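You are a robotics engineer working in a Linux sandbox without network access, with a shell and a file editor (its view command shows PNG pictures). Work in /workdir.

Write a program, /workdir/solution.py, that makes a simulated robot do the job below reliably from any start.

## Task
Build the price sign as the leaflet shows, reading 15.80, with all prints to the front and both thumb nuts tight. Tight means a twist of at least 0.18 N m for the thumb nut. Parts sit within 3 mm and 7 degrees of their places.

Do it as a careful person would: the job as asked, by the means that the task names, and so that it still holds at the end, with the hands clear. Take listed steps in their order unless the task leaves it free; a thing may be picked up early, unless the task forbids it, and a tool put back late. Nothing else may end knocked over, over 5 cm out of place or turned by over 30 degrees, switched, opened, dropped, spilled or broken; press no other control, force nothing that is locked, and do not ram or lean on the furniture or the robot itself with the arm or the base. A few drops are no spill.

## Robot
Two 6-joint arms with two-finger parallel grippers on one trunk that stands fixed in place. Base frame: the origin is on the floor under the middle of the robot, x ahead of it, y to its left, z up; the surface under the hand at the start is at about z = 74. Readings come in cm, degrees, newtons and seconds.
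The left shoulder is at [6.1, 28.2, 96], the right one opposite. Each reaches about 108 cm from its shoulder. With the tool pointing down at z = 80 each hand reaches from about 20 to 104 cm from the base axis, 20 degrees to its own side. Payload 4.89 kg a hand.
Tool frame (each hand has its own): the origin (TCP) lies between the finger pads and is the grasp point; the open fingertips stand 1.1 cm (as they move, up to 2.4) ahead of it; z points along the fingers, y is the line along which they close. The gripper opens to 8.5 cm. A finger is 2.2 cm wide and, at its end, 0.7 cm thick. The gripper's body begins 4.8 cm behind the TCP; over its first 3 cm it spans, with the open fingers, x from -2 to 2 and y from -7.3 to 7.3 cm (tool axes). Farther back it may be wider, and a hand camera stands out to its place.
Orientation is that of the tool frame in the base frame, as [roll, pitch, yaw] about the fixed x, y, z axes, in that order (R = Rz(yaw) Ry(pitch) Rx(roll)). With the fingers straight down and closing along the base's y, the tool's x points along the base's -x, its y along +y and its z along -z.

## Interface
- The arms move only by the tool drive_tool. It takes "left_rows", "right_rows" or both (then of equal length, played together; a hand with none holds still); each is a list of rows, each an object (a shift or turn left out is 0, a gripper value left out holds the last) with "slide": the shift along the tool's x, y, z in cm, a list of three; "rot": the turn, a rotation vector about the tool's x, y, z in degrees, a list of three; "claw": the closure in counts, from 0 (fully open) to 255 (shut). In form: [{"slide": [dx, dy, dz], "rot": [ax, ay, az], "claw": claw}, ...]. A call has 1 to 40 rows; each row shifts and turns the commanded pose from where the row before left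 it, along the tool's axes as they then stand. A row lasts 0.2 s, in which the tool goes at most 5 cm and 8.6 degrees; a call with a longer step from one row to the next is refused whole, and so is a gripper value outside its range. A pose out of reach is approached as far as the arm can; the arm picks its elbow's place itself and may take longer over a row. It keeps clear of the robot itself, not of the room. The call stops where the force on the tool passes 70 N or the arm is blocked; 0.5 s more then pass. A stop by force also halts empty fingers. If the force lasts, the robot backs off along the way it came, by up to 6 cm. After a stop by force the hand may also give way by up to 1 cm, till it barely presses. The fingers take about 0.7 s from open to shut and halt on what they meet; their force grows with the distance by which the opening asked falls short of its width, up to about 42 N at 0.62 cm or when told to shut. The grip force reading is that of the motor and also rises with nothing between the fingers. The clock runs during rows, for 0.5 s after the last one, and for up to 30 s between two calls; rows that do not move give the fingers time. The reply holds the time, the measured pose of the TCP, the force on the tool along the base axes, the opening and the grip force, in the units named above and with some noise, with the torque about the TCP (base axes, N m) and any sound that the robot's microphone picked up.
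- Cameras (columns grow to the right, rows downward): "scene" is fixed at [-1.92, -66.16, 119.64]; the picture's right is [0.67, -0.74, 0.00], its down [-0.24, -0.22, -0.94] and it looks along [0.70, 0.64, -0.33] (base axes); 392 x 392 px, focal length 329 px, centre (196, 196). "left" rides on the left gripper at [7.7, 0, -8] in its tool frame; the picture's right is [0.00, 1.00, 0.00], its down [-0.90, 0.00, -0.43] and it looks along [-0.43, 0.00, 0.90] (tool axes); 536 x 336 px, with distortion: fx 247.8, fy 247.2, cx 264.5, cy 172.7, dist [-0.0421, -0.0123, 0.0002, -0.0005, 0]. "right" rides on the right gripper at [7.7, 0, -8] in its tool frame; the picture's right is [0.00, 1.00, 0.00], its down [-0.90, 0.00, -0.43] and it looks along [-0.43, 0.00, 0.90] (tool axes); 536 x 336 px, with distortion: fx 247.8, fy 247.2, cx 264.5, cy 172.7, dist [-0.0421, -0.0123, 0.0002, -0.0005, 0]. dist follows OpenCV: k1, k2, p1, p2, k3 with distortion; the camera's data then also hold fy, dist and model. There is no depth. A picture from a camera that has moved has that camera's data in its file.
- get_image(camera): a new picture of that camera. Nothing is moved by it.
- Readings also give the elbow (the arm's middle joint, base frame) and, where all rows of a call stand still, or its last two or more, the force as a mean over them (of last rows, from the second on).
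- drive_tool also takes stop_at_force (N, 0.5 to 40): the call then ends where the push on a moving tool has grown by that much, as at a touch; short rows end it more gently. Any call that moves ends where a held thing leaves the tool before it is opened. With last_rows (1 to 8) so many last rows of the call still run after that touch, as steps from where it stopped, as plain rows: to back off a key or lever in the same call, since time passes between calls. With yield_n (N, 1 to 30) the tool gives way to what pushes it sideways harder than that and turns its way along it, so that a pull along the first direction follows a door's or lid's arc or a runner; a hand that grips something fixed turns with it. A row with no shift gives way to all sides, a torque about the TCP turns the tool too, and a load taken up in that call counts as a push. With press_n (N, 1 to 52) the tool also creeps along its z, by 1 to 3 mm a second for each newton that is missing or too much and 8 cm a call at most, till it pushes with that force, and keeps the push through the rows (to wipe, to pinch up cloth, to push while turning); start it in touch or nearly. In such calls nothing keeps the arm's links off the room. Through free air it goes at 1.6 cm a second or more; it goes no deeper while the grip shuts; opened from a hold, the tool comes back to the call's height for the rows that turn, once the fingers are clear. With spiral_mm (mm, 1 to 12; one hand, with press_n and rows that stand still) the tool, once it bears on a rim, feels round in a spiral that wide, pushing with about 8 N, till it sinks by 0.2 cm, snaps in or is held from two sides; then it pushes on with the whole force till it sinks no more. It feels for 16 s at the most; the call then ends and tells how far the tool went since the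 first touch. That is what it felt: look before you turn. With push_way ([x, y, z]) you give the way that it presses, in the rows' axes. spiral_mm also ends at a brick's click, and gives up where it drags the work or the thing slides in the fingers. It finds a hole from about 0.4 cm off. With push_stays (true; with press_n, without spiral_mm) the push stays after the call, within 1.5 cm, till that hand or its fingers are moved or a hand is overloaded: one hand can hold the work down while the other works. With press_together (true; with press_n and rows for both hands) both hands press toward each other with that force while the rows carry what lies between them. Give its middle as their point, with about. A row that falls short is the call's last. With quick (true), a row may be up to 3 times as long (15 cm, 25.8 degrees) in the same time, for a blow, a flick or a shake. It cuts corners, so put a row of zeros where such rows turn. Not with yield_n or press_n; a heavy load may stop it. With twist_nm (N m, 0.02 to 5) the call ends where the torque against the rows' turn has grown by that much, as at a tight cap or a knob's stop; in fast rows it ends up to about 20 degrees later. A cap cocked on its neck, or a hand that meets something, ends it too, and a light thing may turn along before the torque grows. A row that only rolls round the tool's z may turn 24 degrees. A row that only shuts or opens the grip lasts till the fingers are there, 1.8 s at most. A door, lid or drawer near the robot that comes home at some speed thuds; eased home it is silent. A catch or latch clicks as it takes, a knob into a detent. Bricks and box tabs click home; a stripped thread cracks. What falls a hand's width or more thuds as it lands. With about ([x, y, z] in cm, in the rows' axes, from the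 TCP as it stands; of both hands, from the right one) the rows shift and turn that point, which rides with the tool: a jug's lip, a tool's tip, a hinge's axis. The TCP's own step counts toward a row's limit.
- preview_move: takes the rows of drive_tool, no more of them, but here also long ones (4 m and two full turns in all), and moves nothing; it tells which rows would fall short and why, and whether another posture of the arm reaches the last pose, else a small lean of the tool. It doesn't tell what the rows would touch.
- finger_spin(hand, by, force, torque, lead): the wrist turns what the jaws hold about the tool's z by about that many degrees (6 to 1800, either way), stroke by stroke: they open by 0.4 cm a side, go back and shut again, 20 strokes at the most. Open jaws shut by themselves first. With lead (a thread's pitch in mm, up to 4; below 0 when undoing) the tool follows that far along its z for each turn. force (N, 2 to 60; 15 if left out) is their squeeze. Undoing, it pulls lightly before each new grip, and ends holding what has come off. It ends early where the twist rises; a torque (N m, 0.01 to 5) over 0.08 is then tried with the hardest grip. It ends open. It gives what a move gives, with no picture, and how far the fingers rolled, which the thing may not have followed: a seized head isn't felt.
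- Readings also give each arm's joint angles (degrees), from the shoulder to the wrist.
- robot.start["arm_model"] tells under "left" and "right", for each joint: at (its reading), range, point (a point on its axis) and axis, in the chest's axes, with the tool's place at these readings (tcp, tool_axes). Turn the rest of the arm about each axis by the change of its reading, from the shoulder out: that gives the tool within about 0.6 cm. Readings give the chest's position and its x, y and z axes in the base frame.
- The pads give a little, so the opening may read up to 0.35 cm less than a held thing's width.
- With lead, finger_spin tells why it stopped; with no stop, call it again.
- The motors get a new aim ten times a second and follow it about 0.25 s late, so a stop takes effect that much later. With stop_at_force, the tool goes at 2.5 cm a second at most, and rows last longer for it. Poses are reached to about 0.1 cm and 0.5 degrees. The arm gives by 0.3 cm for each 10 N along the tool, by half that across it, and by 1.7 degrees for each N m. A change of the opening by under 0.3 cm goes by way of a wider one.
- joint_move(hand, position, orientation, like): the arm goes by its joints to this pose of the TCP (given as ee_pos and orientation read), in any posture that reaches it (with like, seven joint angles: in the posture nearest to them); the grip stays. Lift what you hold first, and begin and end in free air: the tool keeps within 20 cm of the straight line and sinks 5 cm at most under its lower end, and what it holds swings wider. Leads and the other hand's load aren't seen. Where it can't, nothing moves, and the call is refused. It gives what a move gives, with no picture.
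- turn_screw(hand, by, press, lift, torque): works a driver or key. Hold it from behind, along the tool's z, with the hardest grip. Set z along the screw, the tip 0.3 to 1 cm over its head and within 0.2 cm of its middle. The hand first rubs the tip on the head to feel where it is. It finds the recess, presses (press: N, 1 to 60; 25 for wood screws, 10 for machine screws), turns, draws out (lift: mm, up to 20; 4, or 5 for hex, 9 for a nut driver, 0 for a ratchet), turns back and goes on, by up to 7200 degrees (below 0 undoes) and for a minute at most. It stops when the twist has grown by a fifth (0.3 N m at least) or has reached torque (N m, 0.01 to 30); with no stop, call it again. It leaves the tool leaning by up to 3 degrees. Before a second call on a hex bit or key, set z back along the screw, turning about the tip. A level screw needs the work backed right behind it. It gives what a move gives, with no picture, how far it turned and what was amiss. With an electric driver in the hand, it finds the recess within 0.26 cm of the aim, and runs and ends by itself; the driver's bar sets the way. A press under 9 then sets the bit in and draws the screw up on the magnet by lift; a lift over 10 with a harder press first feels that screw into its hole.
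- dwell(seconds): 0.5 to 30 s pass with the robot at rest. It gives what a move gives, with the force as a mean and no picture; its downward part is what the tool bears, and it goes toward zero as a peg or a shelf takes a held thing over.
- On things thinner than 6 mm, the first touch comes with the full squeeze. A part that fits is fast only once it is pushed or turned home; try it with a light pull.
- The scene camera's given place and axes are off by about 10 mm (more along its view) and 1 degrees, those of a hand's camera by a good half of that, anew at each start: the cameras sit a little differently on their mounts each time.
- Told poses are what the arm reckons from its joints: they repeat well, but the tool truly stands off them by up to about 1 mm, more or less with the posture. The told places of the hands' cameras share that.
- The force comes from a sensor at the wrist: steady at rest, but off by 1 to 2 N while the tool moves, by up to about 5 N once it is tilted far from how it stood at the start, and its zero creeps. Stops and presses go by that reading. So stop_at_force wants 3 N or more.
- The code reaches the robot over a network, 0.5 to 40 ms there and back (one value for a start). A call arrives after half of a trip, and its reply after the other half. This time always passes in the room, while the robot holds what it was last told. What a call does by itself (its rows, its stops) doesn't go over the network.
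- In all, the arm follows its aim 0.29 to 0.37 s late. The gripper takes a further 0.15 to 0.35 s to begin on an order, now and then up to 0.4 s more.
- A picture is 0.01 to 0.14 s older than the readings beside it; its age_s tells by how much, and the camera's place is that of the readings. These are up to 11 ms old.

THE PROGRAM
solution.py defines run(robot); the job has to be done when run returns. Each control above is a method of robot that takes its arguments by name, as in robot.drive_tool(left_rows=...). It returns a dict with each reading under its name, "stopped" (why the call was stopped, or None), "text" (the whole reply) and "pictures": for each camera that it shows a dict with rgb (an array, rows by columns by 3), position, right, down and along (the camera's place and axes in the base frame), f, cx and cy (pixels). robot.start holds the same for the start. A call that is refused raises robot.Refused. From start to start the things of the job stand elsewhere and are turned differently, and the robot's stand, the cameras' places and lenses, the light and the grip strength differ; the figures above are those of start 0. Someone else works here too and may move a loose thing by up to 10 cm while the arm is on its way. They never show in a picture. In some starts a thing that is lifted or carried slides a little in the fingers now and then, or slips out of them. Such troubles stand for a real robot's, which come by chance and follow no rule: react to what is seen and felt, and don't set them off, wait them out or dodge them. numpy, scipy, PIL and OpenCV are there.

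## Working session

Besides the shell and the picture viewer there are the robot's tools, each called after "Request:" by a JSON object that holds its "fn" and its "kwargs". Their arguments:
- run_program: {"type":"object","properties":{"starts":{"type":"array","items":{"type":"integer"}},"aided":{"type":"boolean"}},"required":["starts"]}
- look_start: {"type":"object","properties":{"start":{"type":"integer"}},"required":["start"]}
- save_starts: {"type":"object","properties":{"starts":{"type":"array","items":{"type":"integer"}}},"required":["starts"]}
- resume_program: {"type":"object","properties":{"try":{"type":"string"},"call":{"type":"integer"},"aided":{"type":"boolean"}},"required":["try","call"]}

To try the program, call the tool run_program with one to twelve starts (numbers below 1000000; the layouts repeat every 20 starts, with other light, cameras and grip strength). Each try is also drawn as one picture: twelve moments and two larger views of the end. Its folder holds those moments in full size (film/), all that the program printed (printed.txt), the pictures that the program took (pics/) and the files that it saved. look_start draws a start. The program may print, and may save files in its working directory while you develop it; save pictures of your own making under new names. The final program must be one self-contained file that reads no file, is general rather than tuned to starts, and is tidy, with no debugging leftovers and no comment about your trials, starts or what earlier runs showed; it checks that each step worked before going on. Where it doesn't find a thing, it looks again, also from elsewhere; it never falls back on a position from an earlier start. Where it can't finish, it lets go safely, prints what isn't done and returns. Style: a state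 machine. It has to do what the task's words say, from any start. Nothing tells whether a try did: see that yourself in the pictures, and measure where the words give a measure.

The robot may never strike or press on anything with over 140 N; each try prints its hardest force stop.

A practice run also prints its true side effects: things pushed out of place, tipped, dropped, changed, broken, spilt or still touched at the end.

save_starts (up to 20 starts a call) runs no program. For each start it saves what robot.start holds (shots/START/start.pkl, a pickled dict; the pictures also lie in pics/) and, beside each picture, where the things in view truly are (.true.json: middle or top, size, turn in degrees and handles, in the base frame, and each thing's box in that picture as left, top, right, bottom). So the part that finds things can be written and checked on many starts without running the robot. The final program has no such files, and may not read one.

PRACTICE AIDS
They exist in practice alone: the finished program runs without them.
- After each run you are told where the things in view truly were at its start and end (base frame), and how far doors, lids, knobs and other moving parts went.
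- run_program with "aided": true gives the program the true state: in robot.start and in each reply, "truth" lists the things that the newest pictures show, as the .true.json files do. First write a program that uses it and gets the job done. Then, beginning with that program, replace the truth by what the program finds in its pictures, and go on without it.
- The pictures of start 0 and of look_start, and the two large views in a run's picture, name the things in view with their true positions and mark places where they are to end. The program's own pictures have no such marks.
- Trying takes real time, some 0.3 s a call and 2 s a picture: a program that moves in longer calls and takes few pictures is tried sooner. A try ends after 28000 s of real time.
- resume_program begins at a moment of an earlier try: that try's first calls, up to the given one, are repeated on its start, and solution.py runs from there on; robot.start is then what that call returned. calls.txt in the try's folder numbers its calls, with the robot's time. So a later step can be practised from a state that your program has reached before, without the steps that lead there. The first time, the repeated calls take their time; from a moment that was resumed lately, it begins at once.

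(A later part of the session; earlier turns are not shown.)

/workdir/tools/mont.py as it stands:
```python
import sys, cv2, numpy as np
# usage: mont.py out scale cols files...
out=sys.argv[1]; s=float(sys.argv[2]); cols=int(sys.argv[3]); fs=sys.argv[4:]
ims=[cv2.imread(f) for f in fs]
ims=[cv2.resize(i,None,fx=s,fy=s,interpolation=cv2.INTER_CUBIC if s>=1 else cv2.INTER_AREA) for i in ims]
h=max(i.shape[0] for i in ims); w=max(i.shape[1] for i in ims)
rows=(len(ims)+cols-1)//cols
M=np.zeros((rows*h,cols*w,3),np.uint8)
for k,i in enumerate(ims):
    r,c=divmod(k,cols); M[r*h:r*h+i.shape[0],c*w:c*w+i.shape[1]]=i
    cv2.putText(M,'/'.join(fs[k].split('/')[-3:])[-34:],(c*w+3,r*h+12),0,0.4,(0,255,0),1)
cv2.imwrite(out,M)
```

Request:
{"fn": "run_program", "kwargs": {"starts": [200,201,202,203,204,205,206,207,208,209,210,211]}}

```text
start 200: the program ran to its end; ended at 1420 s after 702 calls; force stops 0; side effects: none; picture: runs/034_start200/film.png
truly, at the start (base frame, cm): sign base middle [70.8, -1.8, 76.2], turned -88.0 degrees; number one tile middle [55.7, 26.4, 78.3], turned -75.0 degrees; number five tile middle [73.9, 18.9, 78.3], turned -91.0 degrees; decimal point tile middle [57.5, 20.0, 78.3], turned -75.0 degrees; number eight tile middle [74.4, 38.6, 78.3], turned -91.0 degrees; number zero tile middle [54.0, 32.8, 78.3], turned -75.0 degrees; unit tile middle [74.3, 32.0, 78.3], turned -91.0 degrees; grooved post middle [65.4, -35.3, 84.0], turned -103.0 degrees; grooved post middle [63.9, -42.2, 84.0], turned 77.0 degrees; middle bar middle [54.1, -4.4, 74.7], turned 111.0 degrees; name board middle [84.3, -31.1, 78.4], turned -87.0 degrees; top rail middle [80.1, 5.6, 75.3], turned -88.0 degrees; offer star middle [86.4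, 24.2, 79.2], turned -97.0 degrees; thumb nut middle [54.8, -20.9, 74.8], turned -142.0 degrees; thumb nut middle [76.8, -21.3, 74.8], turned -175.0 degrees; number six tile middle [52.2, 39.1, 78.3], turned -75.0 degrees
truly, at the end (base frame, cm): sign base middle [70.8, -1.8, 76.2], turned -88.0 degrees; number one tile middle [70.3, 8.1, 79.1], turned -88.0 degrees; number five tile middle [70.5, 4.0, 79.1], turned -88.0 degrees; decimal point tile middle [70.7, 0.8, 79.1], turned -88.0 degrees; number eight tile middle [70.8, -2.4, 79.1], turned -87.0 degrees; number zero tile middle [71.0, -6.5, 79.1], turned -88.0 degrees; unit tile middle [71.2, -11.0, 79.1], turned -88.0 degrees; grooved post middle [70.2, 11.5, 84.8], turned -90.0 degrees; grooved post middle [71.3, -15.1, 84.8], turned 90.0 degrees; middle bar middle [70.8, -1.8, 83.5], turned 92.0 degrees; name board middle [70.8, -1.8, 87.8], turned -88.0 degrees; top rail middle [70.7, -1.8, 92.9], turned 92.0 degrees; offer star middle [70.7, -1.8, 97.2], turned -88.0 degrees; thumb nut middle [71.3, -15.1, 93.6], turned -96.0 degrees; thumb nut middle [70.2, 11.5, 93.6], turned 102.0 degrees; number six tile middle [52.2, 39.1, 78.3], turned -75.0 degrees
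grasp: the left arm was stopped: stopped in row 6 (left hand): the force on the tool changed by as much as was asked; the commanded pose now lies on the row's line, as far along as the tool got
find: the rail is not where it was
verify: the star does not sit right
verify: the star does not sit right
The sign is built, and both nuts are tight.

start 201: the program ran to its end; ended at 1298 s after 610 calls; force stops 0; side effects: none; picture: runs/034_start201/film.png
truly, at the start (base frame, cm): sign base middle [64.1, -3.5, 76.2], turned -92.0 degrees; number one tile middle [45.8, 21.0, 78.3], turned -106.0 degrees; number five tile middle [64.2, 25.4, 78.3], turned -106.0 degrees; decimal point tile middle [44.0, 14.6, 78.3], turned -106.0 degrees; number eight tile middle [69.5, 44.5, 78.3], turned -106.0 degrees; number zero tile middle [47.6, 27.3, 78.3], turned -106.0 degrees; unit tile middle [67.8, 38.1, 78.3], turned -106.0 degrees; grooved post middle [54.9, -35.1, 84.0], turned -79.0 degrees; grooved post middle [56.3, -42.0, 84.0], turned 101.0 degrees; middle bar middle [49.5, -3.8, 74.7], turned 104.0 degrees; name board middle [69.7, -34.5, 78.4], turned -99.0 degrees; top rail middle [77.2, 6.2, 75.3], turned 111.0 degrees; offer star middle [80.4, 32.4, 79.2], turned -60.0 degrees; thumb nut middle [50.8, -21.9, 74.8], turned -37.0 degrees; thumb nut middle [60.8, -26.9, 74.8], turned -116.0 degrees; number three tile middle [66.0, 31.8, 78.3], turned -106.0 degrees
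truly, at the end (base frame, cm): sign base middle [64.1, -3.5, 76.2], turned -92.0 degrees; number one tile middle [64.5, 6.3, 79.1], turned -92.0 degrees; number five tile middle [64.3, 2.2, 79.1], turned -93.0 degrees; decimal point tile middle [64.2, -1.0, 79.1], turned -92.0 degrees; number eight tile middle [64.0, -4.2, 79.1], turned -92.0 degrees; number zero tile middle [63.9, -8.3, 79.1], turned -92.0 degrees; unit tile middle [63.8, -12.7, 79.1], turned -93.0 degrees; grooved post middle [64.7, 9.8, 84.8], turned -94.0 degrees; grooved post middle [63.6, -16.8, 84.8], turned 85.0 degrees; middle bar middle [64.1, -3.5, 83.5], turned 88.0 degrees; name board middle [64.1, -3.5, 87.8], turned -92.0 degrees; top rail middle [64.1, -3.5, 92.9], turned 88.0 degrees; offer star middle [64.0, -3.5, 97.2], turned -92.0 degrees; thumb nut middle [64.7, 9.8, 93.6], turned 6.0 degrees; thumb nut middle [63.6, -16.8, 93.6], turned -67.0 degrees; number six tile middle [49.4, 33.7, 78.3], turned -106.0 degrees
verify: the star does not sit right
The sign is built, and both nuts are tight.

start 202: the program ran to its end; ended at 1164 s after 556 calls; force stops 0; side effects: none; picture: runs/034_start202/film.png
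truly, at the start (base frame, cm): sign base middle [59.4, -0.4, 76.2], turned -97.0 degrees; number one tile middle [57.3, 32.7, 78.3], turned -90.0 degrees; number five tile middle [64.9, 22.3, 78.3], turned -90.0 degrees; decimal point tile middle [57.2, 26.1, 78.3], turned -90.0 degrees; number eight tile middle [64.8, 42.1, 78.3], turned -90.0 degrees; number zero tile middle [57.3, 39.3, 78.3], turned -90.0 degrees; unit tile middle [64.9, 35.5, 78.3], turned -90.0 degrees; grooved post middle [57.4, -31.6, 84.0], turned -98.0 degrees; grooved post middle [56.5, -38.5, 84.0], turned 82.0 degrees; middle bar middle [47.1, -15.3, 74.7], turned -101.0 degrees; name board middle [80.7, -29.1, 78.4], turned -100.0 degrees; top rail middle [71.1, 0.4, 75.3], turned -94.0 degrees; offer star middle [83.0, 18.0, 79.2], turned -95.0 degrees; thumb nut middle [61.6, -22.4, 74.8], turned 124.0 degrees; thumb nut middle [78.9, -12.1, 74.8], turned 10.0 degrees; near tile holder middle [57.3, 36.0, 75.0], turned -90.0 degrees
truly, at the end (base frame, cm): sign base middle [59.4, -0.4, 76.2], turned -97.0 degrees; number one tile middle [60.6, 9.4, 79.1], turned -97.0 degrees; number five tile middle [60.0, 5.3, 79.1], turned -97.0 degrees; decimal point tile middle [59.7, 2.2, 79.1], turned -97.0 degrees; number eight tile middle [59.3, -1.0, 79.1], turned -97.0 degrees; number zero tile middle [58.7, -5.1, 79.1], turned -96.0 degrees; unit tile middle [58.3, -9.6, 79.1], turned -96.0 degrees; grooved post middle [61.0, 12.7, 84.8], turned -99.0 degrees; grooved post middle [57.8, -13.6, 84.8], turned 81.0 degrees; middle bar middle [59.4, -0.4, 83.5], turned -97.0 degrees; name board middle [59.4, -0.4, 87.8], turned -97.0 degrees; top rail middle [59.4, -0.4, 92.9],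 turned -97.0 degrees; offer star middle [59.4, -0.4, 97.2], turned -97.0 degrees; thumb nut middle [57.8, -13.5, 93.6], turned 143.0 degrees; thumb nut middle [61.0, 12.7, 93.6], turned 52.0 degrees; number six tile middle [57.3, 45.9, 78.3], turned -90.0 degrees
The sign is built, and both nuts are tight.

start 203: the program ran to its end; ended at 1167 s after 563 calls; force stops 0; side effects: none; picture: runs/034_start203/film.png
truly, at the start (base frame, cm): sign base middle [59.7, 0.3, 76.2], turned -91.0 degrees; number one tile middle [45.1, 28.6, 78.3], turned -91.0 degrees; number five tile middle [63.3, 24.3, 78.3], turned -85.0 degrees; decimal point tile middle [45.0, 22.0, 78.3], turned -91.0 degrees; number eight tile middle [61.7, 44.0, 78.3], turned -85.0 degrees; number zero tile middle [45.3, 35.2, 78.3], turned -91.0 degrees; unit tile middle [62.3, 37.5, 78.3], turned -85.0 degrees; grooved post middle [51.5, -34.4, 84.0], turned -102.0 degrees; grooved post middle [50.1, -41.3, 84.0], turned 78.0 degrees; middle bar middle [42.0, -15.7, 74.7], turned 43.0 degrees; name board middle [76.2, -34.2, 78.4], turned -101.0 degrees; top rail middle [76.4, 2.2, 75.3], turned 70.0 degrees; offer star middle [86.8, 24.9, 79.2], turned -105.0 degrees; thumb nut middle [58.8, -24.6, 74.8], turned -100.0 degrees; thumb nut middle [65.0, -22.8, 74.8], turned -45.0 degrees; number six tile middle [45.5, 41.8, 78.3], turned -91.0 degrees
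truly, at the end (base frame, cm): sign base middle [59.7, 0.3, 76.2], turned -91.0 degrees; number one tile middle [59.9, 10.2, 79.1], turned -91.0 degrees; number five tile middle [59.8, 6.1, 79.1], turned -92.0 degrees; decimal point tile middle [59.7, 2.9, 79.1], turned -92.0 degrees; number eight tile middle [59.7, -0.3, 79.1], turned -91.0 degrees; number zero tile middle [59.6, -4.4, 79.1], turned -91.0 degrees; unit tile middle [59.5, -8.9, 79.1], turned -91.0 degrees; grooved post middle [60.0, 13.6, 84.8], turned -93.0 degrees; grooved post middle [59.4, -13.0, 84.8], turned 87.0 degrees; middle bar middle [59.7, 0.3, 83.5], turned 89.0 degrees; name board middle [59.7, 0.4, 87.8], turned -91.0 degrees; top rail middle [59.8, 0.3, 92.9], turned 89.0 degrees; offer star middle [59.7, 0.3, 97.2], turned -91.0 degrees; thumb nut middle [59.4, -13.0, 93.6], turned -51.0 degrees; thumb nut middle [60.0, 13.6, 93.6], turned 6.0 degrees; number six tile middle [45.5, 41.8, 78.3], turned -91.0 degrees
The sign is built, and both nuts are tight.

start 204: the program ran to its end; ended at 1247 s after 607 calls; force stops 0; side effects: none; picture: runs/034_start204/film.png
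truly, at the start (base frame, cm): sign base middle [46.3, -9.8, 76.2], turned 110.0 degrees; number one tile middle [65.4, 31.9, 78.3], turned -71.0 degrees; number five tile middle [80.2, 23.6, 78.3], turned -75.0 degrees; decimal point tile middle [67.5, 25.6, 78.3], turned -71.0 degrees; number eight tile middle [75.2, 42.8, 78.3], turned -75.0 degrees; number zero tile middle [63.3, 38.2, 78.3], turned -71.0 degrees; unit tile middle [77.0, 36.4, 78.3], turned -75.0 degrees; grooved post middle [70.6, -34.3, 84.0], turned -117.0 degrees; grooved post middle [67.4, -40.5, 84.0], turned 63.0 degrees; middle bar middle [61.7, 12.3, 74.7], turned 167.0 degrees; name board middle [90.1, -29.9, 78.4], turned -83.0 degrees; top rail middle [79.2, 2.5, 75.3], turned -167.0 degrees; offer star middle [88.4, 26.9, 79.2], turned -76.0 degrees; thumb nut middle [69.9, -7.8, 74.8], turned -25.0 degrees; thumb nut middle [71.3, -14.4, 74.8], turned -53.0 degrees; number six tile middle [61.1, 44.4, 78.3], turned -71.0 degrees
truly, at the end (base frame, cm): sign base middle [46.3, -9.8, 76.2], turned 110.0 degrees; number one tile middle [49.8, -19.1, 79.1], turned 110.0 degrees; number five tile middle [48.4, -15.2, 79.1], turned 110.0 degrees; decimal point tile middle [47.3, -12.2, 79.1], turned 110.0 degrees; number eight tile middle [46.2, -9.2, 79.1], turned 110.0 degrees; number zero tile middle [44.8, -5.4, 79.1], turned 110.0 degrees; unit tile middle [43.2, -1.2, 79.1], turned 110.0 degrees; grooved post middle [50.9, -22.3, 84.8], turned 109.0 degrees; grooved post middle [41.8, 2.7, 84.8], turned -72.0 degrees; middle bar middle [46.4, -9.9, 83.5], turned 110.0 degrees; name board middle [46.4, -9.9, 87.8], turned 110.0 degrees; top rail middle [46.4, -9.9, 92.9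], turned 110.0 degrees; offer star middle [46.5, -9.9, 97.2], turned 110.0 degrees; thumb nut middle [41.8, 2.7, 93.6], turned 49.0 degrees; thumb nut middle [50.9, -22.3, 93.6], turned -162.0 degrees
calibrate: the close pictures of the base do not agree
The sign is built, and both nuts are tight.

start 205: the program ran to its end; ended at 1153 s after 584 calls; force stops 0; side effects: none; picture: runs/034_start205/film.png
truly, at the start (base frame, cm): sign base middle [67.5, -1.2, 76.2], turned -83.0 degrees; number one tile middle [51.9, 30.0, 78.3], turned -59.0 degrees; number five tile middle [66.8, 21.9, 78.3], turned -98.0 degrees; decimal point tile middle [55.3, 24.3, 78.3], turned -59.0 degrees; number eight tile middle [69.4, 41.5, 78.3], turned -98.0 degrees; number zero tile middle [48.6, 35.7, 78.3], turned -59.0 degrees; unit tile middle [68.5, 35.0, 78.3], turned -98.0 degrees; grooved post middle [67.2, -37.9, 84.0], turned -114.0 degrees; grooved post middle [64.3, -44.3, 84.0], turned 66.0 degrees; middle bar middle [44.8, 0.2, 74.7], turned -165.0 degrees; name board middle [82.2, -34.0, 78.4], turned -97.0 degrees; top rail middle [79.0, -1.1, 75.3], turned 82.0 degrees; offer star middle [80.4, 27.4, 79.2], turned -124.0 degrees; thumb nut middle [54.7, -16.7, 74.8], turned -156.0 degrees; thumb nut middle [61.2, -24.7, 74.8], turned -103.0 degrees; number six tile middle [45.2, 41.3, 78.3], turned -59.0 degrees
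truly, at the end (base frame, cm): sign base middle [67.5, -1.2, 76.2], turned -83.0 degrees; number one tile middle [66.3, 8.6, 79.1], turned -83.0 degrees; number five tile middle [66.8, 4.5, 79.1], turned -83.0 degrees; decimal point tile middle [67.1, 1.4, 79.1], turned -83.0 degrees; number eight tile middle [67.6, -1.8, 79.1], turned -83.0 degrees; number zero tile middle [68.1, -5.9, 79.1], turned -83.0 degrees; unit tile middle [68.6, -10.4, 79.1], turned -83.0 degrees; grooved post middle [65.9, 12.0, 84.8], turned -85.0 degrees; grooved post middle [69.1, -14.3, 84.8], turned 96.0 degrees; middle bar middle [67.6, -1.2, 83.5], turned -83.0 degrees; name board middle [67.5, -1.2, 87.8], turned -83.0 degrees; top rail middle [67.6, -1.2, 92.9], turned 97.0 degrees; offer star middle [67.6, -1.2, 97.2], turned -83.0 degrees; thumb nut middle [65.9, 12.0, 93.6], turned -100.0 degrees; thumb nut middle [69.1, -14.3, 93.6], turned -40.0 degrees; number six tile middle [45.2, 41.3, 78.3], turned -59.0 degrees
carry: the part slipped out of the fingers
The sign is built, and both nuts are tight.

start 206: the program ran to its end; ended at 1231 s after 600 calls; force stops 0; side effects: none; picture: runs/034_start206/film.png
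truly, at the start (base frame, cm): sign base middle [63.0, 4.1, 76.2], turned -82.0 degrees; number one tile middle [44.9, 34.4, 78.3], turned -115.0 degrees; number five tile middle [59.7, 29.5, 78.3], turned -106.0 degrees; decimal point tile middle [42.1, 28.5, 78.3], turned -115.0 degrees; number eight tile middle [65.2, 48.5, 78.3], turned -106.0 degrees; number zero tile middle [47.7, 40.4, 78.3], turned -115.0 degrees; unit tile middle [63.4, 42.2, 78.3], turned -106.0 degrees; grooved post middle [39.2, -19.5, 84.0], turned -84.0 degrees; grooved post middle [39.9, -26.5, 84.0], turned 96.0 degrees; middle bar middle [43.8, 3.9, 74.7], turned 138.0 degrees; name board middle [73.2, -31.0, 78.4], turned -105.0 degrees; top rail middle [76.1, 12.4, 75.3], turned -83.0 degrees; offer star middle [76.7, 36.5, 79.2], turned -57.0 degrees; thumb nut middle [55.8, -22.5, 74.8], turned 48.0 degrees; thumb nut middle [56.5, -16.7, 74.8], turned -71.0 degrees; number six tile middle [50.5, 46.4, 78.3], turned -115.0 degrees
truly, at the end (base frame, cm): sign base middle [63.0, 4.1, 76.2], turned -82.0 degrees; number one tile middle [61.6, 13.9, 79.1], turned -81.0 degrees; number five tile middle [62.1, 9.8, 79.1], turned -82.0 degrees; decimal point tile middle [62.6, 6.7, 79.1], turned -82.0 degrees; number eight tile middle [63.1, 3.5, 79.1], turned -81.0 degrees; number zero tile middle [63.6, -0.6, 79.1], turned -82.0 degrees; unit tile middle [64.3, -5.0, 79.1], turned -82.0 degrees; grooved post middle [61.1, 17.3, 84.8], turned -84.0 degrees; grooved post middle [64.9, -9.1, 84.8], turned 96.0 degrees; middle bar middle [63.0, 4.1, 83.5], turned 98.0 degrees; name board middle [63.0, 4.2, 87.8], turned -82.0 degrees; top rail middle [63.0, 4.2, 92.9], turned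 -81.0 degrees; offer star middle [63.0, 4.1, 97.2], turned -82.0 degrees; thumb nut middle [64.9, -9.1, 93.6], turned 109.0 degrees; thumb nut middle [61.1, 17.3, 93.6], turned -46.0 degrees; number six tile middle [50.6, 46.3, 78.3], turned -115.0 degrees
The sign is built, and both nuts are tight.

start 207: the program ran to its end; ended at 1170 s after 558 calls; force stops 0; side effects: none; picture: runs/034_start207/film.png
truly, at the start (base frame, cm): sign base middle [61.3, 7.3, 76.2], turned -90.0 degrees; number one tile middle [41.6, 30.1, 78.3], turned -91.0 degrees; number five tile middle [65.4, 31.3, 78.3], turned -87.0 degrees; decimal point tile middle [41.5, 23.5, 78.3], turned -91.0 degrees; number eight tile middle [64.4, 51.1, 78.3], turned -87.0 degrees; number zero tile middle [41.7, 36.7, 78.3], turned -91.0 degrees; unit tile middle [64.8, 44.5, 78.3], turned -87.0 degrees; grooved post middle [44.6, -26.3, 84.0], turned -67.0 degrees; grooved post middle [47.3, -32.8, 84.0], turned 113.0 degrees; middle bar middle [43.6, 5.8, 74.7], turned -63.0 degrees; name board middle [77.9, -26.0, 78.4], turned -91.0 degrees; top rail middle [76.8, 16.2, 75.3], turned -68.0 degrees; offer star middle [80.5, 39.8, 79.2], turned -89.0 degrees; thumb nut middle [71.5, -3.4, 74.8], turned 21.0 degrees; thumb nut middle [79.3, -8.3, 74.8], turned 30.0 degrees; number six tile middle [41.8, 43.3, 78.3], turned -91.0 degrees
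truly, at the end (base frame, cm): sign base middle [61.3, 7.3, 76.2], turned -90.0 degrees; number one tile middle [61.2, 17.1, 79.1], turned -89.0 degrees; number five tile middle [61.2, 13.0, 79.1], turned -90.0 degrees; decimal point tile middle [61.2, 9.8, 79.1], turned -90.0 degrees; number eight tile middle [61.3, 6.6, 79.1], turned -90.0 degrees; number zero tile middle [61.2, 2.5, 79.1], turned -90.0 degrees; unit tile middle [61.3, -2.0, 79.1], turned -90.0 degrees; grooved post middle [61.2, 20.5, 84.8], turned -91.0 degrees; grooved post middle [61.3, -6.0, 84.8], turned 89.0 degrees; middle bar middle [61.3, 7.3, 83.5], turned -89.0 degrees; name board middle [61.2, 7.3, 87.8], turned -90.0 degrees; top rail middle [61.4, 7.3, 92.9], turned -90.0 degrees; offer star middle [61.3, 7.3, 97.2], turned -90.0 degrees; thumb nut middle [61.2, 20.5, 93.6], turned 67.0 degrees; thumb nut middle [61.3, -6.0, 93.6], turned 80.0 degrees; number six tile middle [41.8, 43.3, 78.3], turned -91.0 degrees
The sign is built, and both nuts are tight.

start 208: the program ran to its end; ended at 1753 s after 819 calls; force stops 0; side effects: none; picture: runs/034_start208/film.png
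truly, at the start (base frame, cm): sign base middle [65.4, -0.1, 76.2], turned -92.0 degrees; number one tile middle [53.4, 28.2, 78.3], turned -99.0 degrees; number five tile middle [68.4, 23.6, 78.3], turned -89.0 degrees; decimal point tile middle [52.3, 21.7, 78.3], turned -99.0 degrees; number eight tile middle [67.9, 43.4, 78.3], turned -89.0 degrees; number zero tile middle [54.5, 34.7, 78.3], turned -99.0 degrees; unit tile middle [68.1, 36.8, 78.3], turned -89.0 degrees; grooved post middle [58.4, -30.0, 84.0], turned -102.0 degrees; grooved post middle [57.0, -36.9, 84.0], turned 78.0 degrees; middle bar middle [44.8, -1.4, 74.7], turned 27.0 degrees; name board middle [69.7, -33.6, 78.4], turned -77.0 degrees; top rail middle [77.6, -2.3, 75.3], turned 86.0 degrees; offer star middle [83.0, 29.4, 79.2], turned -55.0 degrees; thumb nut middle [53.5, -21.7, 74.8], turned -22.0 degrees; thumb nut middle [60.7, -20.9, 74.8], turned 38.0 degrees; number six tile middle [55.6, 41.2, 78.3], turned -99.0 degrees
truly, at the end (base frame, cm): sign base middle [65.4, -0.1, 76.2], turned -92.0 degrees; number one tile middle [65.7, 9.8, 79.1], turned -92.0 degrees; number five tile middle [65.5, 5.7, 79.1], turned -92.0 degrees; decimal point tile middle [65.5, 2.5, 79.1], turned -92.0 degrees; number eight tile middle [65.4, -0.7, 79.1], turned -92.0 degrees; number zero tile middle [65.2, -4.8, 79.1], turned -92.0 degrees; unit tile middle [65.1, -9.3, 79.1], turned -92.0 degrees; grooved post middle [65.8, 13.2, 84.8], turned -93.0 degrees; grooved post middle [65.0, -13.3, 84.8], turned 87.0 degrees; middle bar middle [65.4, -0.1, 83.5], turned 88.0 degrees; name board middle [65.4, 0.0, 87.8], turned -92.0 degrees; top rail middle [65.5, 0.0, 92.9], turned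 89.0 degrees; offer star middle [65.7, 0.0, 97.2], turned -91.0 degrees; thumb nut middle [65.0, -13.3, 93.6], turned 32.0 degrees; thumb nut middle [65.8, 13.2, 93.6], turned -10.0 degrees; number six tile middle [55.6, 41.2, 78.3], turned -99.0 degrees
carry: the part slipped out of the fingers
carry: the part slipped out of the fingers
The sign is built, and both nuts are tight.

start 209: the program ran to its end; ended at 1293 s after 618 calls; force stops 0; side effects: none; picture: runs/034_start209/film.png
truly, at the start (base frame, cm): sign base middle [62.6, -4.3, 76.2], turned -87.0 degrees; number one tile middle [52.5, 28.3, 78.3], turned -117.0 degrees; number five tile middle [66.4, 17.1, 78.3], turned -93.0 degrees; decimal point tile middle [49.5, 22.5, 78.3], turned -117.0 degrees; number eight tile middle [67.3, 36.8, 78.3], turned -93.0 degrees; number zero tile middle [55.5, 34.2, 78.3], turned -117.0 degrees; unit tile middle [67.1, 30.2, 78.3], turned -93.0 degrees; grooved post middle [69.9, -36.6, 84.0], turned -90.0 degrees; grooved post middle [69.9, -43.6, 84.0], turned 90.0 degrees; middle bar middle [42.5, -1.2, 74.7], turned 106.0 degrees; name board middle [80.4, -31.5, 78.4], turned -93.0 degrees; top rail middle [78.8, -1.5, 75.3], turned -77.0 degrees; offer star middle [79.2, 20.6, 79.2], turned -70.0 degrees; thumb nut middle [43.2, -23.8, 74.8], turned -24.0 degrees; thumb nut middle [70.0, -27.0, 74.8], turned -17.0 degrees; number six tile middle [58.5, 40.1, 78.3], turned -117.0 degrees
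truly, at the end (base frame, cm): sign base middle [62.6, -4.3, 76.2], turned -87.0 degrees; number one tile middle [62.0, 5.5, 79.1], turned -87.0 degrees; number five tile middle [62.3, 1.5, 79.1], turned -87.0 degrees; decimal point tile middle [62.4, -1.7, 79.1], turned -87.0 degrees; number eight tile middle [62.6, -5.0, 79.1], turned -87.0 degrees; number zero tile middle [62.8, -9.1, 79.1], turned -87.0 degrees; unit tile middle [63.1, -13.5, 79.1], turned -87.0 degrees; grooved post middle [61.9, 8.9, 84.8], turned -89.0 degrees; grooved post middle [63.3, -17.6, 84.8], turned 91.0 degrees; middle bar middle [62.6, -4.3, 83.5], turned 93.0 degrees; name board middle [62.5, -4.3, 87.8], turned -87.0 degrees; top rail middle [62.7, -4.3, 92.9], turned -87.0 degrees; offer star middle [62.6, -4.2, 97.2], turned 93.0 degrees; thumb nut middle [63.3, -17.5, 93.6], turned 36.0 degrees; thumb nut middle [61.9, 8.9, 93.6], turned 25.0 degrees; number six tile middle [58.5, 40.1, 78.3], turned -117.0 degrees
carry: the part slipped out of the fingers
The sign is built, and both nuts are tight.

start 210: the program ran to its end; ended at 1143 s after 554 calls; force stops 0; side effects: none; picture: runs/034_start210/film.png
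truly, at the start (base frame, cm): sign base middle [64.0, -1.5, 76.2], turned -90.0 degrees; number one tile middle [45.7, 28.7, 78.3], turned -62.0 degrees; number five tile middle [61.7, 21.6, 78.3], turned -92.0 degrees; decimal point tile middle [48.8, 22.9, 78.3], turned -62.0 degrees; number eight tile middle [62.3, 41.4, 78.3], turned -92.0 degrees; number zero tile middle [42.6, 34.5, 78.3], turned -62.0 degrees; unit tile middle [62.2, 34.8, 78.3], turned -92.0 degrees; grooved post middle [51.1, -40.0, 84.0], turned -51.0 degrees; grooved post middle [55.5, -45.5, 84.0], turned 129.0 degrees; middle bar middle [49.1, 2.5, 74.7], turned 77.0 degrees; name board middle [75.3, -32.9, 78.4], turned -109.0 degrees; top rail middle [77.2, 4.0, 75.3], turned -102.0 degrees; offer star middle [81.1, 29.6, 79.2], turned -102.0 degrees; thumb nut middle [51.0, -30.8, 74.8], turned 173.0 degrees; thumb nut middle [55.7, -22.7, 74.8], turned 12.0 degrees; number six tile middle [39.5, 40.4, 78.3], turned -62.0 degrees
truly, at the end (base frame, cm): sign base middle [64.0, -1.5, 76.2], turned -90.0 degrees; number one tile middle [64.0, 8.4, 79.1], turned -90.0 degrees; number five tile middle [63.9, 4.3, 79.1], turned -90.0 degrees; decimal point tile middle [64.0, 1.1, 79.1], turned -90.0 degrees; number eight tile middle [64.0, -2.1, 79.1], turned -90.0 degrees; number zero tile middle [64.0, -6.2, 79.1], turned -90.0 degrees; unit tile middle [64.0, -10.7, 79.1], turned -90.0 degrees; grooved post middle [64.0, 11.8, 84.8], turned -91.0 degrees; grooved post middle [64.0, -14.7, 84.8], turned 88.0 degrees; middle bar middle [64.0, -1.5, 83.5], turned 90.0 degrees; name board middle [64.0, -1.5, 87.8], turned -90.0 degrees; top rail middle [64.0, -1.5, 92.9], turned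 -90.0 degrees; offer star middle [64.0, -1.5, 97.2], turned -90.0 degrees; thumb nut middle [64.0, -14.7, 93.6], turned -127.0 degrees; thumb nut middle [64.0, 11.7, 93.6], turned 60.0 degrees; number six tile middle [39.5, 40.4, 78.3], turned -62.0 degrees
The sign is built, and both nuts are tight.

start 211: the program ran to its end; ended at 1169 s after 552 calls; force stops 0; side effects: none; picture: runs/034_start211/film.png
truly, at the start (base frame, cm): sign base middle [71.0, -3.0, 76.2], turned -88.0 degrees; number one tile middle [57.8, 28.3, 78.3], turned -80.0 degrees; number five tile middle [68.4, 23.4, 78.3], turned -84.0 degrees; decimal point tile middle [58.9, 21.8, 78.3], turned -80.0 degrees; number eight tile middle [66.2, 43.1, 78.3], turned -84.0 degrees; number zero tile middle [56.7, 34.8, 78.3], turned -80.0 degrees; unit tile middle [67.0, 36.5, 78.3], turned -84.0 degrees; grooved post middle [60.2, -36.4, 84.0], turned -67.0 degrees; grooved post middle [62.9, -42.8, 84.0], turned 113.0 degrees; middle bar middle [46.1, -1.1, 74.7], turned 36.0 degrees; name board middle [75.1, -36.3, 78.4], turned -78.0 degrees; top rail middle [80.0, 0.3, 75.3], turned -91.0 degrees; offer star middle [86.9, 20.7, 79.2], turned -78.0 degrees; thumb nut middle [60.1, -14.5, 74.8], turned -113.0 degrees; thumb nut middle [61.4, -27.1, 74.8], turned 170.0 degrees; number six tile middle [55.5, 41.3, 78.3], turned -80.0 degrees
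truly, at the end (base frame, cm): sign base middle [71.0, -3.0, 76.2], turned -88.0 degrees; number one tile middle [70.7, 6.8, 79.1], turned -88.0 degrees; number five tile middle [70.8, 2.8, 79.1], turned -89.0 degrees; decimal point tile middle [70.9, -0.5, 79.1], turned -89.0 degrees; number eight tile middle [70.9, -3.7, 79.1], turned -88.0 degrees; number zero tile middle [71.1, -7.7, 79.1], turned -88.0 degrees; unit tile middle [71.2, -12.3, 79.1], turned -89.0 degrees; grooved post middle [70.6, 10.2, 84.8], turned -90.0 degrees; grooved post middle [71.3, -16.3, 84.8], turned 90.0 degrees; middle bar middle [71.0, -3.0, 83.5], turned 92.0 degrees; name board middle [70.9, -3.0, 87.8], turned -88.0 degrees; top rail middle [71.0, -3.0, 92.9], turned -88.0 degrees; offer star middle [70.9, -2.9, 97.2], turned -89.0 degrees; thumb nut middle [70.6, 10.2, 93.6], turned -61.0 degrees; thumb nut middle [71.3, -16.3, 93.6], turned -132.0 degrees; number six tile middle [55.5, 41.3, 78.3], turned -80.0 degrees
The sign is built, and both nuts are tight.
```

```bash
cd /workdir && cp solution.py v/final_034.py; ls runs/034_start209 | head; ls runs/034_start209/pics | tail -30 | tr '\n' ' '; tail -75 runs/034_start209/calls.txt | cut -c1-150
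```

```text
calls.txt
film
film.png
pics
printed.txt
solution.py
580_right.json 580_right.png 585_left.json 585_left.png 589_left.json 589_left.png 603_left.json 603_left.png 606_left.json 606_left.png 610_left.json 610_left.png 613_left.json 613_left.png 616_left.json 616_left.png 639_left.json 639_left.png 642_left.json 642_left.png 645_left.json 645_left.png 649_left.json 649_left.png 664_left.json 664_left.png 670_left.json 670_left.png 673_left.json 673_left.png 544 1136.8 s drive_tool
545 1138.6 s drive_tool
546 1138.7 s preview_move
547 1141.6 s drive_tool
548 1141.6 s get_image
549 1141.6 s preview_move
550 1143.9 s drive_tool
551 1143.9 s get_image
552 1147.2 s drive_tool
553 1147.3 s preview_move
554 1151.8 s drive_tool
555 1151.8 s get_image
556 1151.8 s preview_move
557 1156.3 s drive_tool
558 1156.3 s get_image
559 1156.4 s preview_move
560 1161.3 s drive_tool
561 1161.3 s get_image
562 1166.1 s drive_tool
563 1167.2 s preview_move
564 1171.5 s drive_tool
565 1173.0 s drive_tool
566 1176.2 s drive_tool
567 1176.4 s preview_move
568 1183.1 s drive_tool
569 1185.4 s drive_tool
570 1186.3 s drive_tool
571 1191.0 s drive_tool
572 1193.0 s drive_tool
573 1195.7 s drive_tool
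574 1208.9 s drive_tool
575 1209.0 s preview_move
576 1217.7 s drive_tool
577 1221.0 s drive_tool
578 1221.9 s drive_tool
579 1222.9 s dwell
580 1224.2 s drive_tool
581 1224.4 s preview_move
582 1230.5 s drive_tool
583 1230.5 s get_image
584 1230.5 s preview_move
585 1233.8 s drive_tool
586 1233.9 s get_image
587 1233.9 s preview_move
588 1236.0 s drive_tool
589 1236.0 s get_image
590 1237.8 s drive_tool
591 1237.9 s preview_move
592 1241.6 s drive_tool
593 1241.6 s get_image
594 1243.0 s drive_tool
595 1245.0 s drive_tool
596 1246.9 s drive_tool
597 1247.8 s drive_tool
598 1249.1 s drive_tool
599 1250.4 s drive_tool
600 1253.8 s drive_tool
601 1256.1 s drive_tool
602 1256.2 s preview_move
603 1264.9 s drive_tool
604 1266.6 s drive_tool
605 1266.6 s preview_move
606 1268.5 s drive_tool
607 1268.5 s get_image
608 1270.0 s drive_tool
609 1278.5 s drive_tool
610 1280.2 s drive_tool
611 1281.5 s drive_tool
612 1284.5 s drive_tool
613 1284.6 s get_image
614 1284.6 s preview_move
615 1288.5 s drive_tool
616 1288.5 s get_image
617 1288.8 s preview_move
618 1292.7 s drive_tool
```

View /workdir/runs/034_start209/film.png

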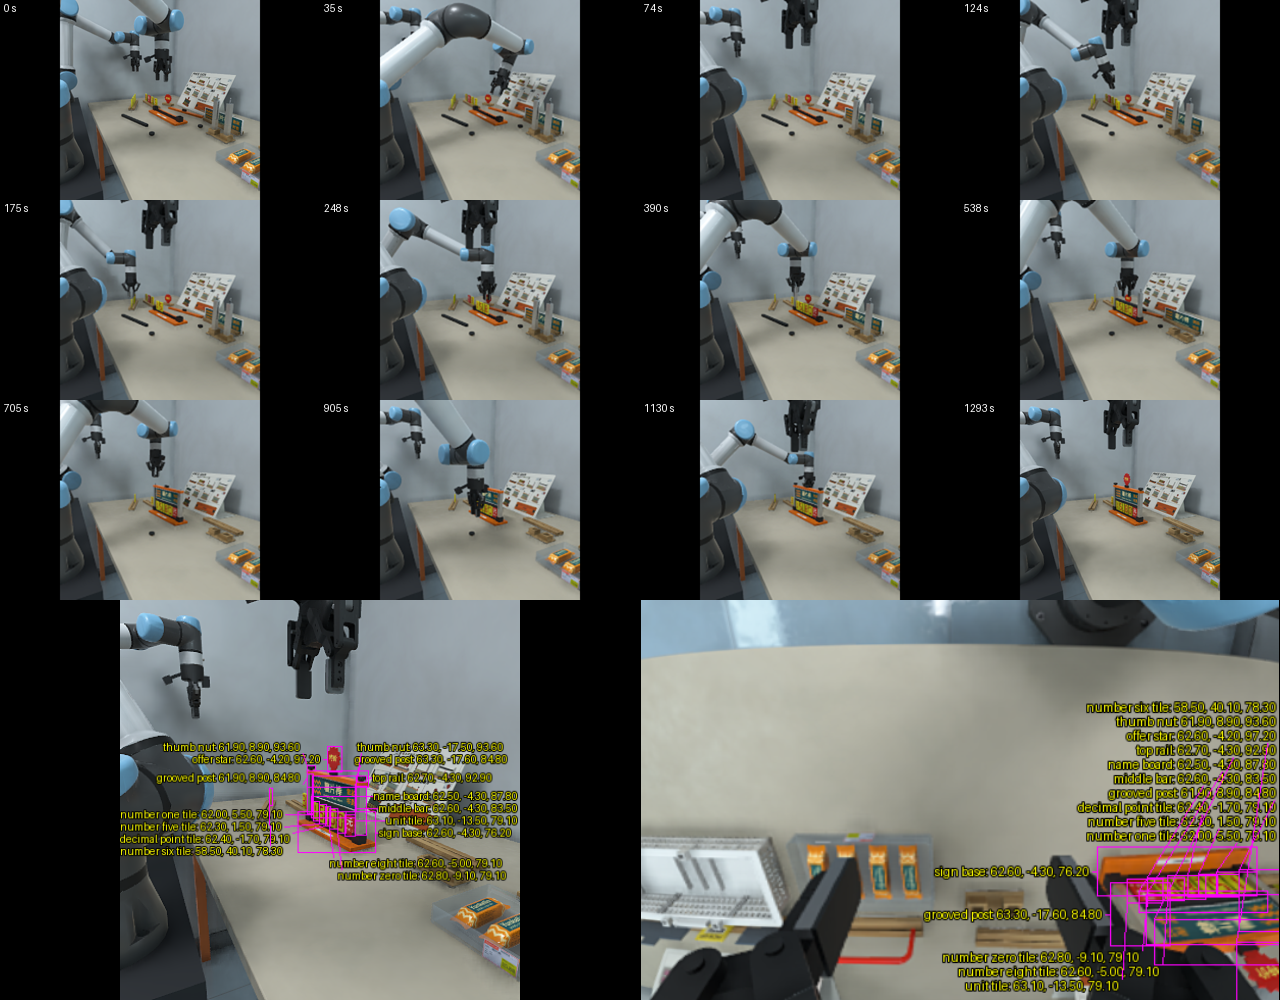

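```bash
cd /workdir && P=runs/034_start209/pics; python tools/mont.py v/m209.png 1.0 3 $P/603_left.png $P/606_left.png $P/610_left.png $P/613_left.png $P/616_left.png $P/639_left.png $P/642_left.png $P/645_left.png $P/673_left.png; ls runs/034_start209/film; grep -h "offer star" -r shots/9/*.true.json | head -3 | cut -c1-600
```

```text
00_0s.png
01_35s.png
02_74s.png
03_124s.png
04_175s.png
05_248s.png
06_390s.png
07_538s.png
08_705s.png
09_905s.png
10_1130s.png
11_1293s.pnggrep: shots/9/*.true.json: No such file or directory
```

View /workdir/v/m209.png

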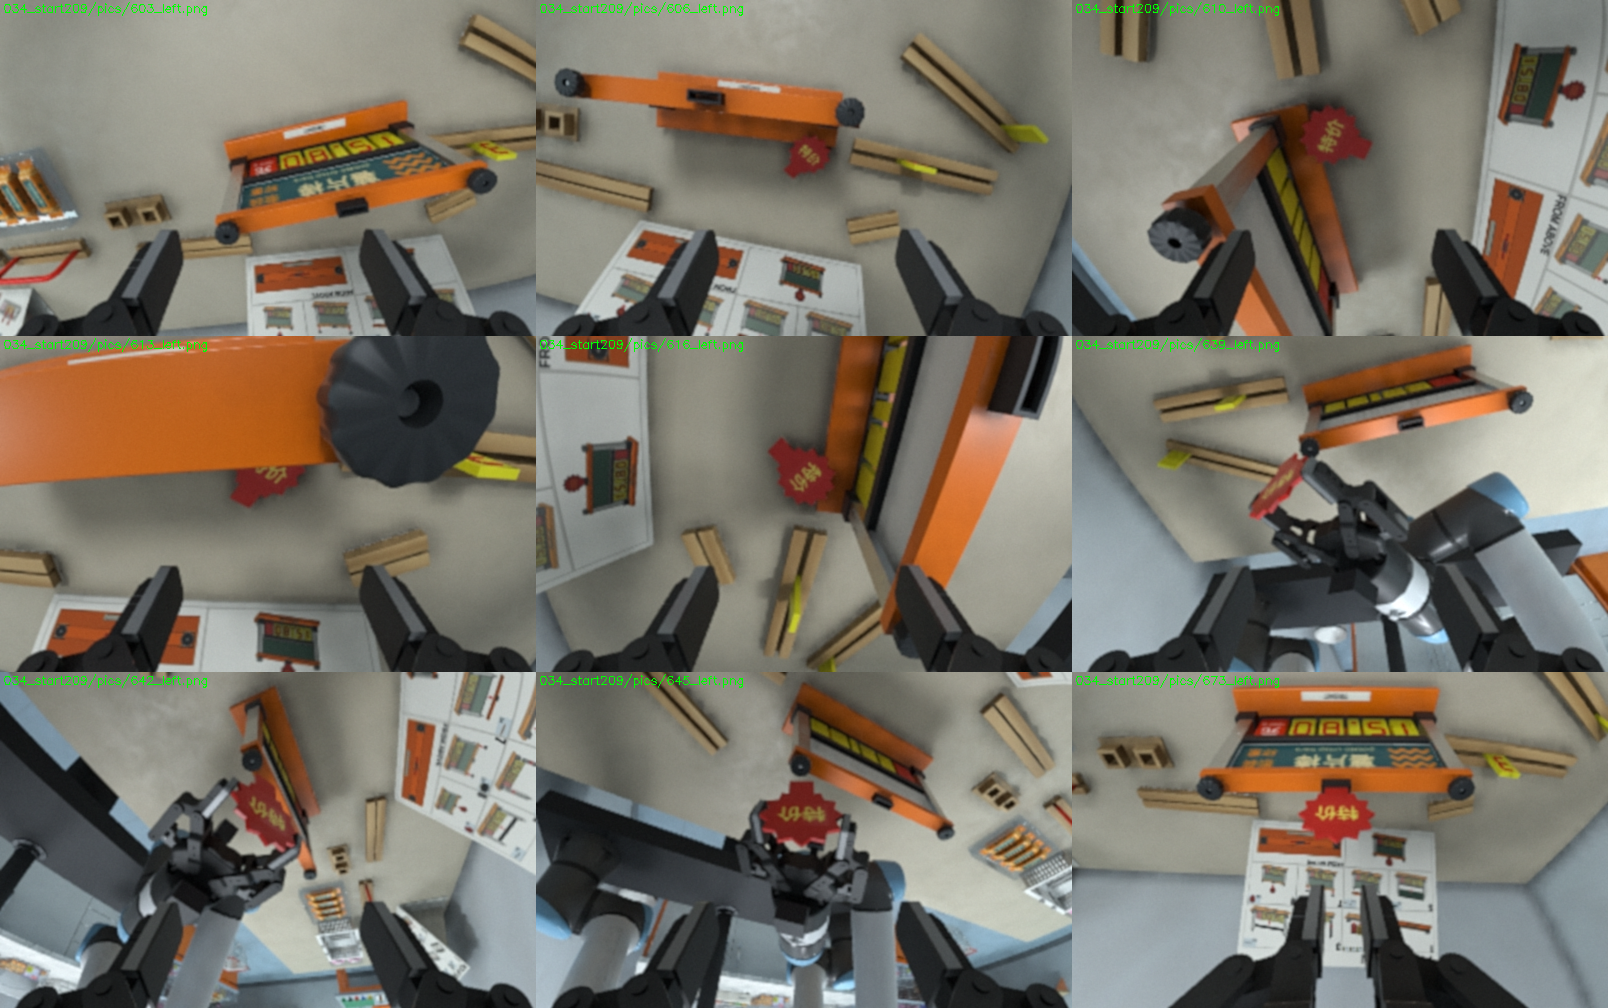

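```bash
cd /workdir && L=""; for s in 204 208 200 201; do L="$L $(ls runs/034_start$s/pics/*.png | sort -t/ -k4 -n | tail -2 | tr '\n' ' ')"; done; python tools/mont.py v/m.png 1.0 2 $L
```

```text
(no output)
```

View /workdir/v/m.png

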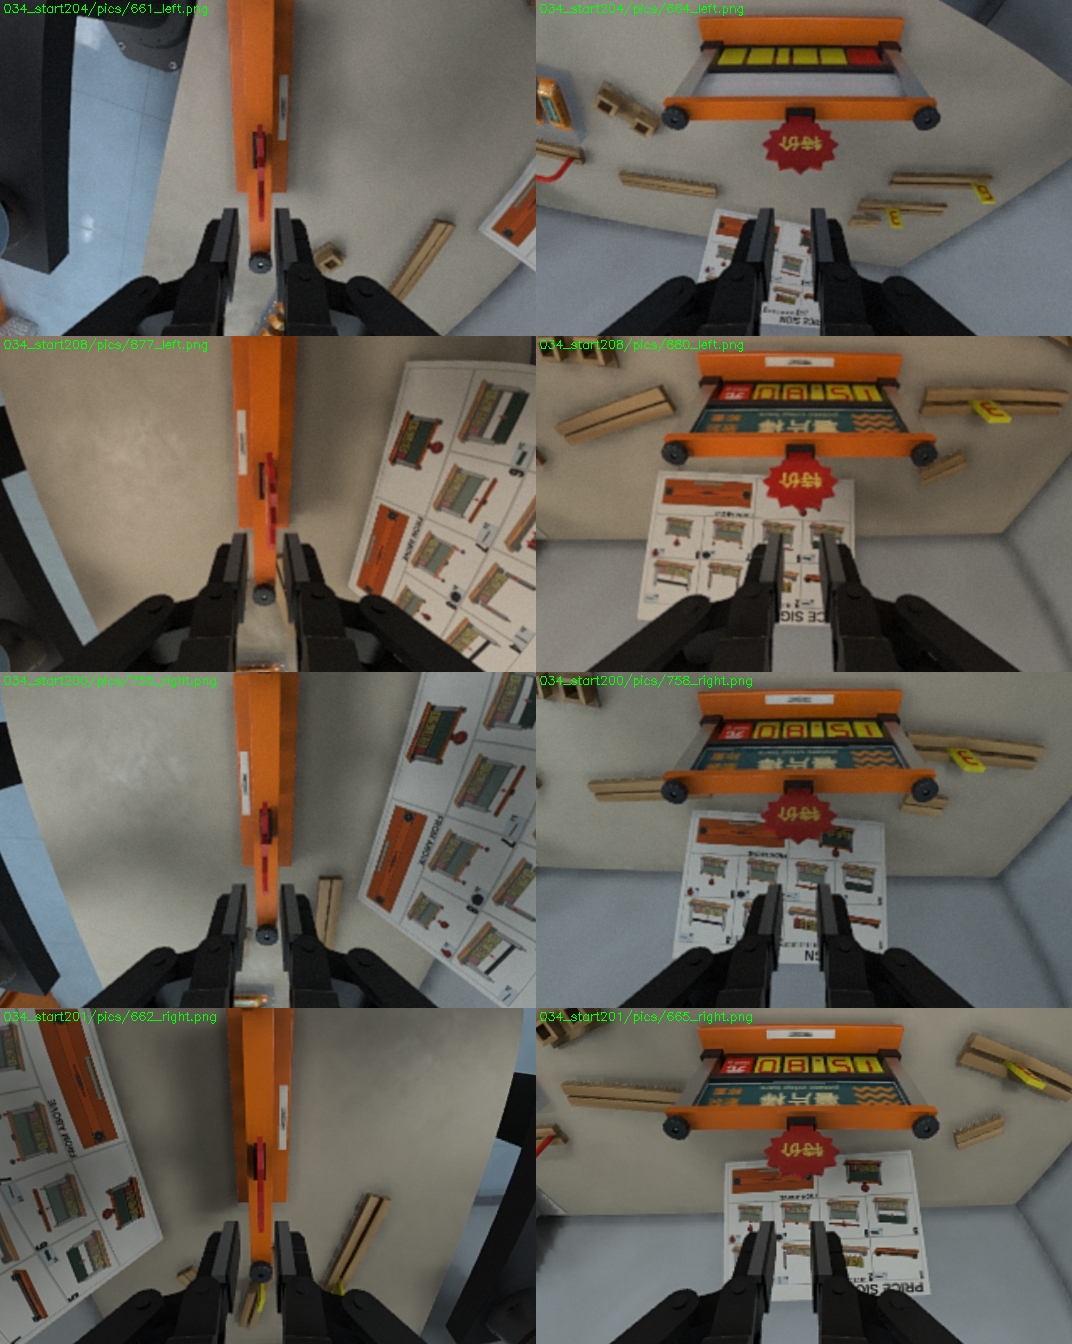

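```bash
cd /workdir; for r in runs/028_* runs/032_*; do awk -v r=$r '/^\[/{st=$3" "$4} st=="verify star" && /^    verify/{print r, $0}' $r/notes.txt; done; cat tools/t45.py
```

```text
runs/028_start140     verify 0.76 [ 0.03  0.03  0.01  0.29 -0.18  0.29] [] err 0.05 0.08 0.00 yaw -0.4 tilt 0
runs/028_start141     verify 0.89 [ 0.01  0.09 -0.02  0.7  -0.31  0.56] [] err -0.04 0.08 0.00 yaw 0.1 tilt 0
runs/028_start142     verify 0.9 [-0.02  0.06  0.02  0.39  0.14  0.77] [] err -0.08 -0.01 0.00 yaw 0.7 tilt 0
runs/028_start143     verify 0.85 [-0.03  0.04  0.02 -2.64  0.21  0.79] [] err -0.06 0.25 0.00 yaw 0.0 tilt 3
runs/028_start144     verify 0.78 [-0.01 -0.09 -0.01  1.96 -0.17  0.39] [] err -0.02 -0.17 0.00 yaw -0.0 tilt 3
runs/028_start145     verify 0.84 [-0.01  0.07  0.    0.46  0.1  -0.04] [] err -0.07 -0.03 0.00 yaw 0.1 tilt 0
runs/028_start146     verify 0.85 [ 0.04  0.02  0.02  0.22 -0.14  0.27] [] err 0.15 0.01 0.00 yaw 0.6 tilt 0
runs/028_start147     verify 0.89 [-0.02  0.01  0.03  0.19  0.19  0.64] [] err -0.05 0.02 0.00 yaw 0.6 tilt 0
runs/028_start148     verify 0.86 [-0.01  0.08  0.01  0.45  0.2   0.42] [] err 0.01 -0.04 0.00 yaw -0.4 tilt 0
runs/028_start149     verify 0.87 [ 0.01  0.05  0.    0.2  -0.13 -0.27] [] err 0.01 0.02 0.00 yaw -0.1 tilt 0
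runs/028_start150     verify 0.86 [ 0.04  0.    0.01  0.07 -0.32  0.11] [] err -0.04 0.03 0.00 yaw -0.0 tilt 0
runs/028_start151     verify 0.84 [-0.05  0.03  0.07  0.07  0.15  0.62] [] err -0.06 0.19 0.00 yaw 0.3 tilt 1
runs/032_start152     verify 0.92 [0.01 0.07 0.01 0.64 0.03 0.45] [] err -0.04 0.19 0.00 yaw 0.3 tilt 0
runs/032_start153     verify 0.92 [ 0.01  0.04  0.03  0.43 -0.16  0.39] [] err -0.08 0.06 0.00 yaw 0.6 tilt 0
runs/032_start154     verify 0.78 [0.03 0.05 0.03 0.36 0.07 0.24] [] err -0.05 0.02 0.00 yaw -0.2 tilt 0
runs/032_start155     verify 0.92 [ 0.02  0.09 -0.01  0.73 -0.16  0.05] [] err -0.04 0.06 0.00 yaw 0.1 tilt 0
runs/032_start156     verify 0.75 [ 0.03  0.05  0.01  0.67 -0.16 -0.07] [] err 0.02 -0.01 0.00 yaw 0.3 tilt 0
runs/032_start158     verify 0.91 [ 0.01  0.06 -0.    0.52 -0.13  0.12] [] err 0.01 -0.03 0.00 yaw 0.7 tilt 0
runs/032_start159     verify 0.85 [ 0.01  0.02 -0.01  0.36  0.07  0.27] [] err 0.07 -0.12 0.00 yaw -0.0 tilt 0
runs/032_start162     verify 0.89 [-0.    0.07  0.02  0.48  0.08  0.08] [] err -0.03 0.01 0.00 yaw -0.2 tilt 0
runs/032_start163     verify 0.84 [-0.    0.02  0.08 -1.51 -0.25  0.1 ] [] err -0.07 0.16 0.00 yaw 0.1 tilt 2
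runs/032_start164     verify 0.93 [-0.03 -0.05  0.02 -0.36  0.21  0.2 ] [] err -0.02 0.05 0.00 yaw -0.2 tilt 0
runs/032_start165     verify 0.8 [-0.01  0.06  0.02  0.49 -0.07 -0.18] [] err -0.05 0.05 0.00 yaw 0.0 tilt 0
# replay of verify: t45.py kind runs...
__name__='x'; exec(open('/workdir/tools/dev.py').read())
NOTES=open('/dev/null','w')
np.set_printoptions(precision=2,suppress=True,linewidth=200)
kind=sys.argv[1]; ims=[]
for run in [os.path.basename(r) for a in sys.argv[2:] for r in sorted(glob.glob(f'/workdir/runs/{a}*'))]:
  for f in sorted(glob.glob(f'/workdir/runs/{run}/state_verify_*'),key=lambda f:int(f.split('_')[-1][:-4])):
    job=undump(f,FakeTap()); n=int(f.split('_')[-1][:-4]); part=job.part
    if part.kind!=kind: continue
    V=[v for v in loadrun(run,job) if n<v.call<=n+5][:2]
    job.scene.align(V,job.base)
    share,miss=job.scene.measure(part,V,SEAT_STEPS,spread(0.15, 0.1, 0.5, 2, 1.5, 1))
    body=Body(part.solids,part.pose); F=Fit(V,{body:spread(0.15, 0.1, 0.5, 2, 1.5, 1)},job.scene.around(part),reaches=(3,2))
    print(run[-3:],n,round(share,2),brief(miss),'| plain',round(F.share(body),2),brief(inv(part.pose)@body.pose), brief(V[-1].slip))
    if abs(miss[2,3])>0.22:
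        E0=[Edges(v,Body(part.solids,part.pose),job.scene.around(part)) for v in V]
        for e in E0: e.search(3)
        for v in V:
            c=v.pixels(part.middle).astype(int); ims.append(draw(v,E0,3,(max(0,c[0]-65),max(0,c[1]-75),c[0]+65,c[1]+125)))
if ims: cv2.imwrite('/workdir/v/a.png',tile_imgs(ims[:8],4))
```

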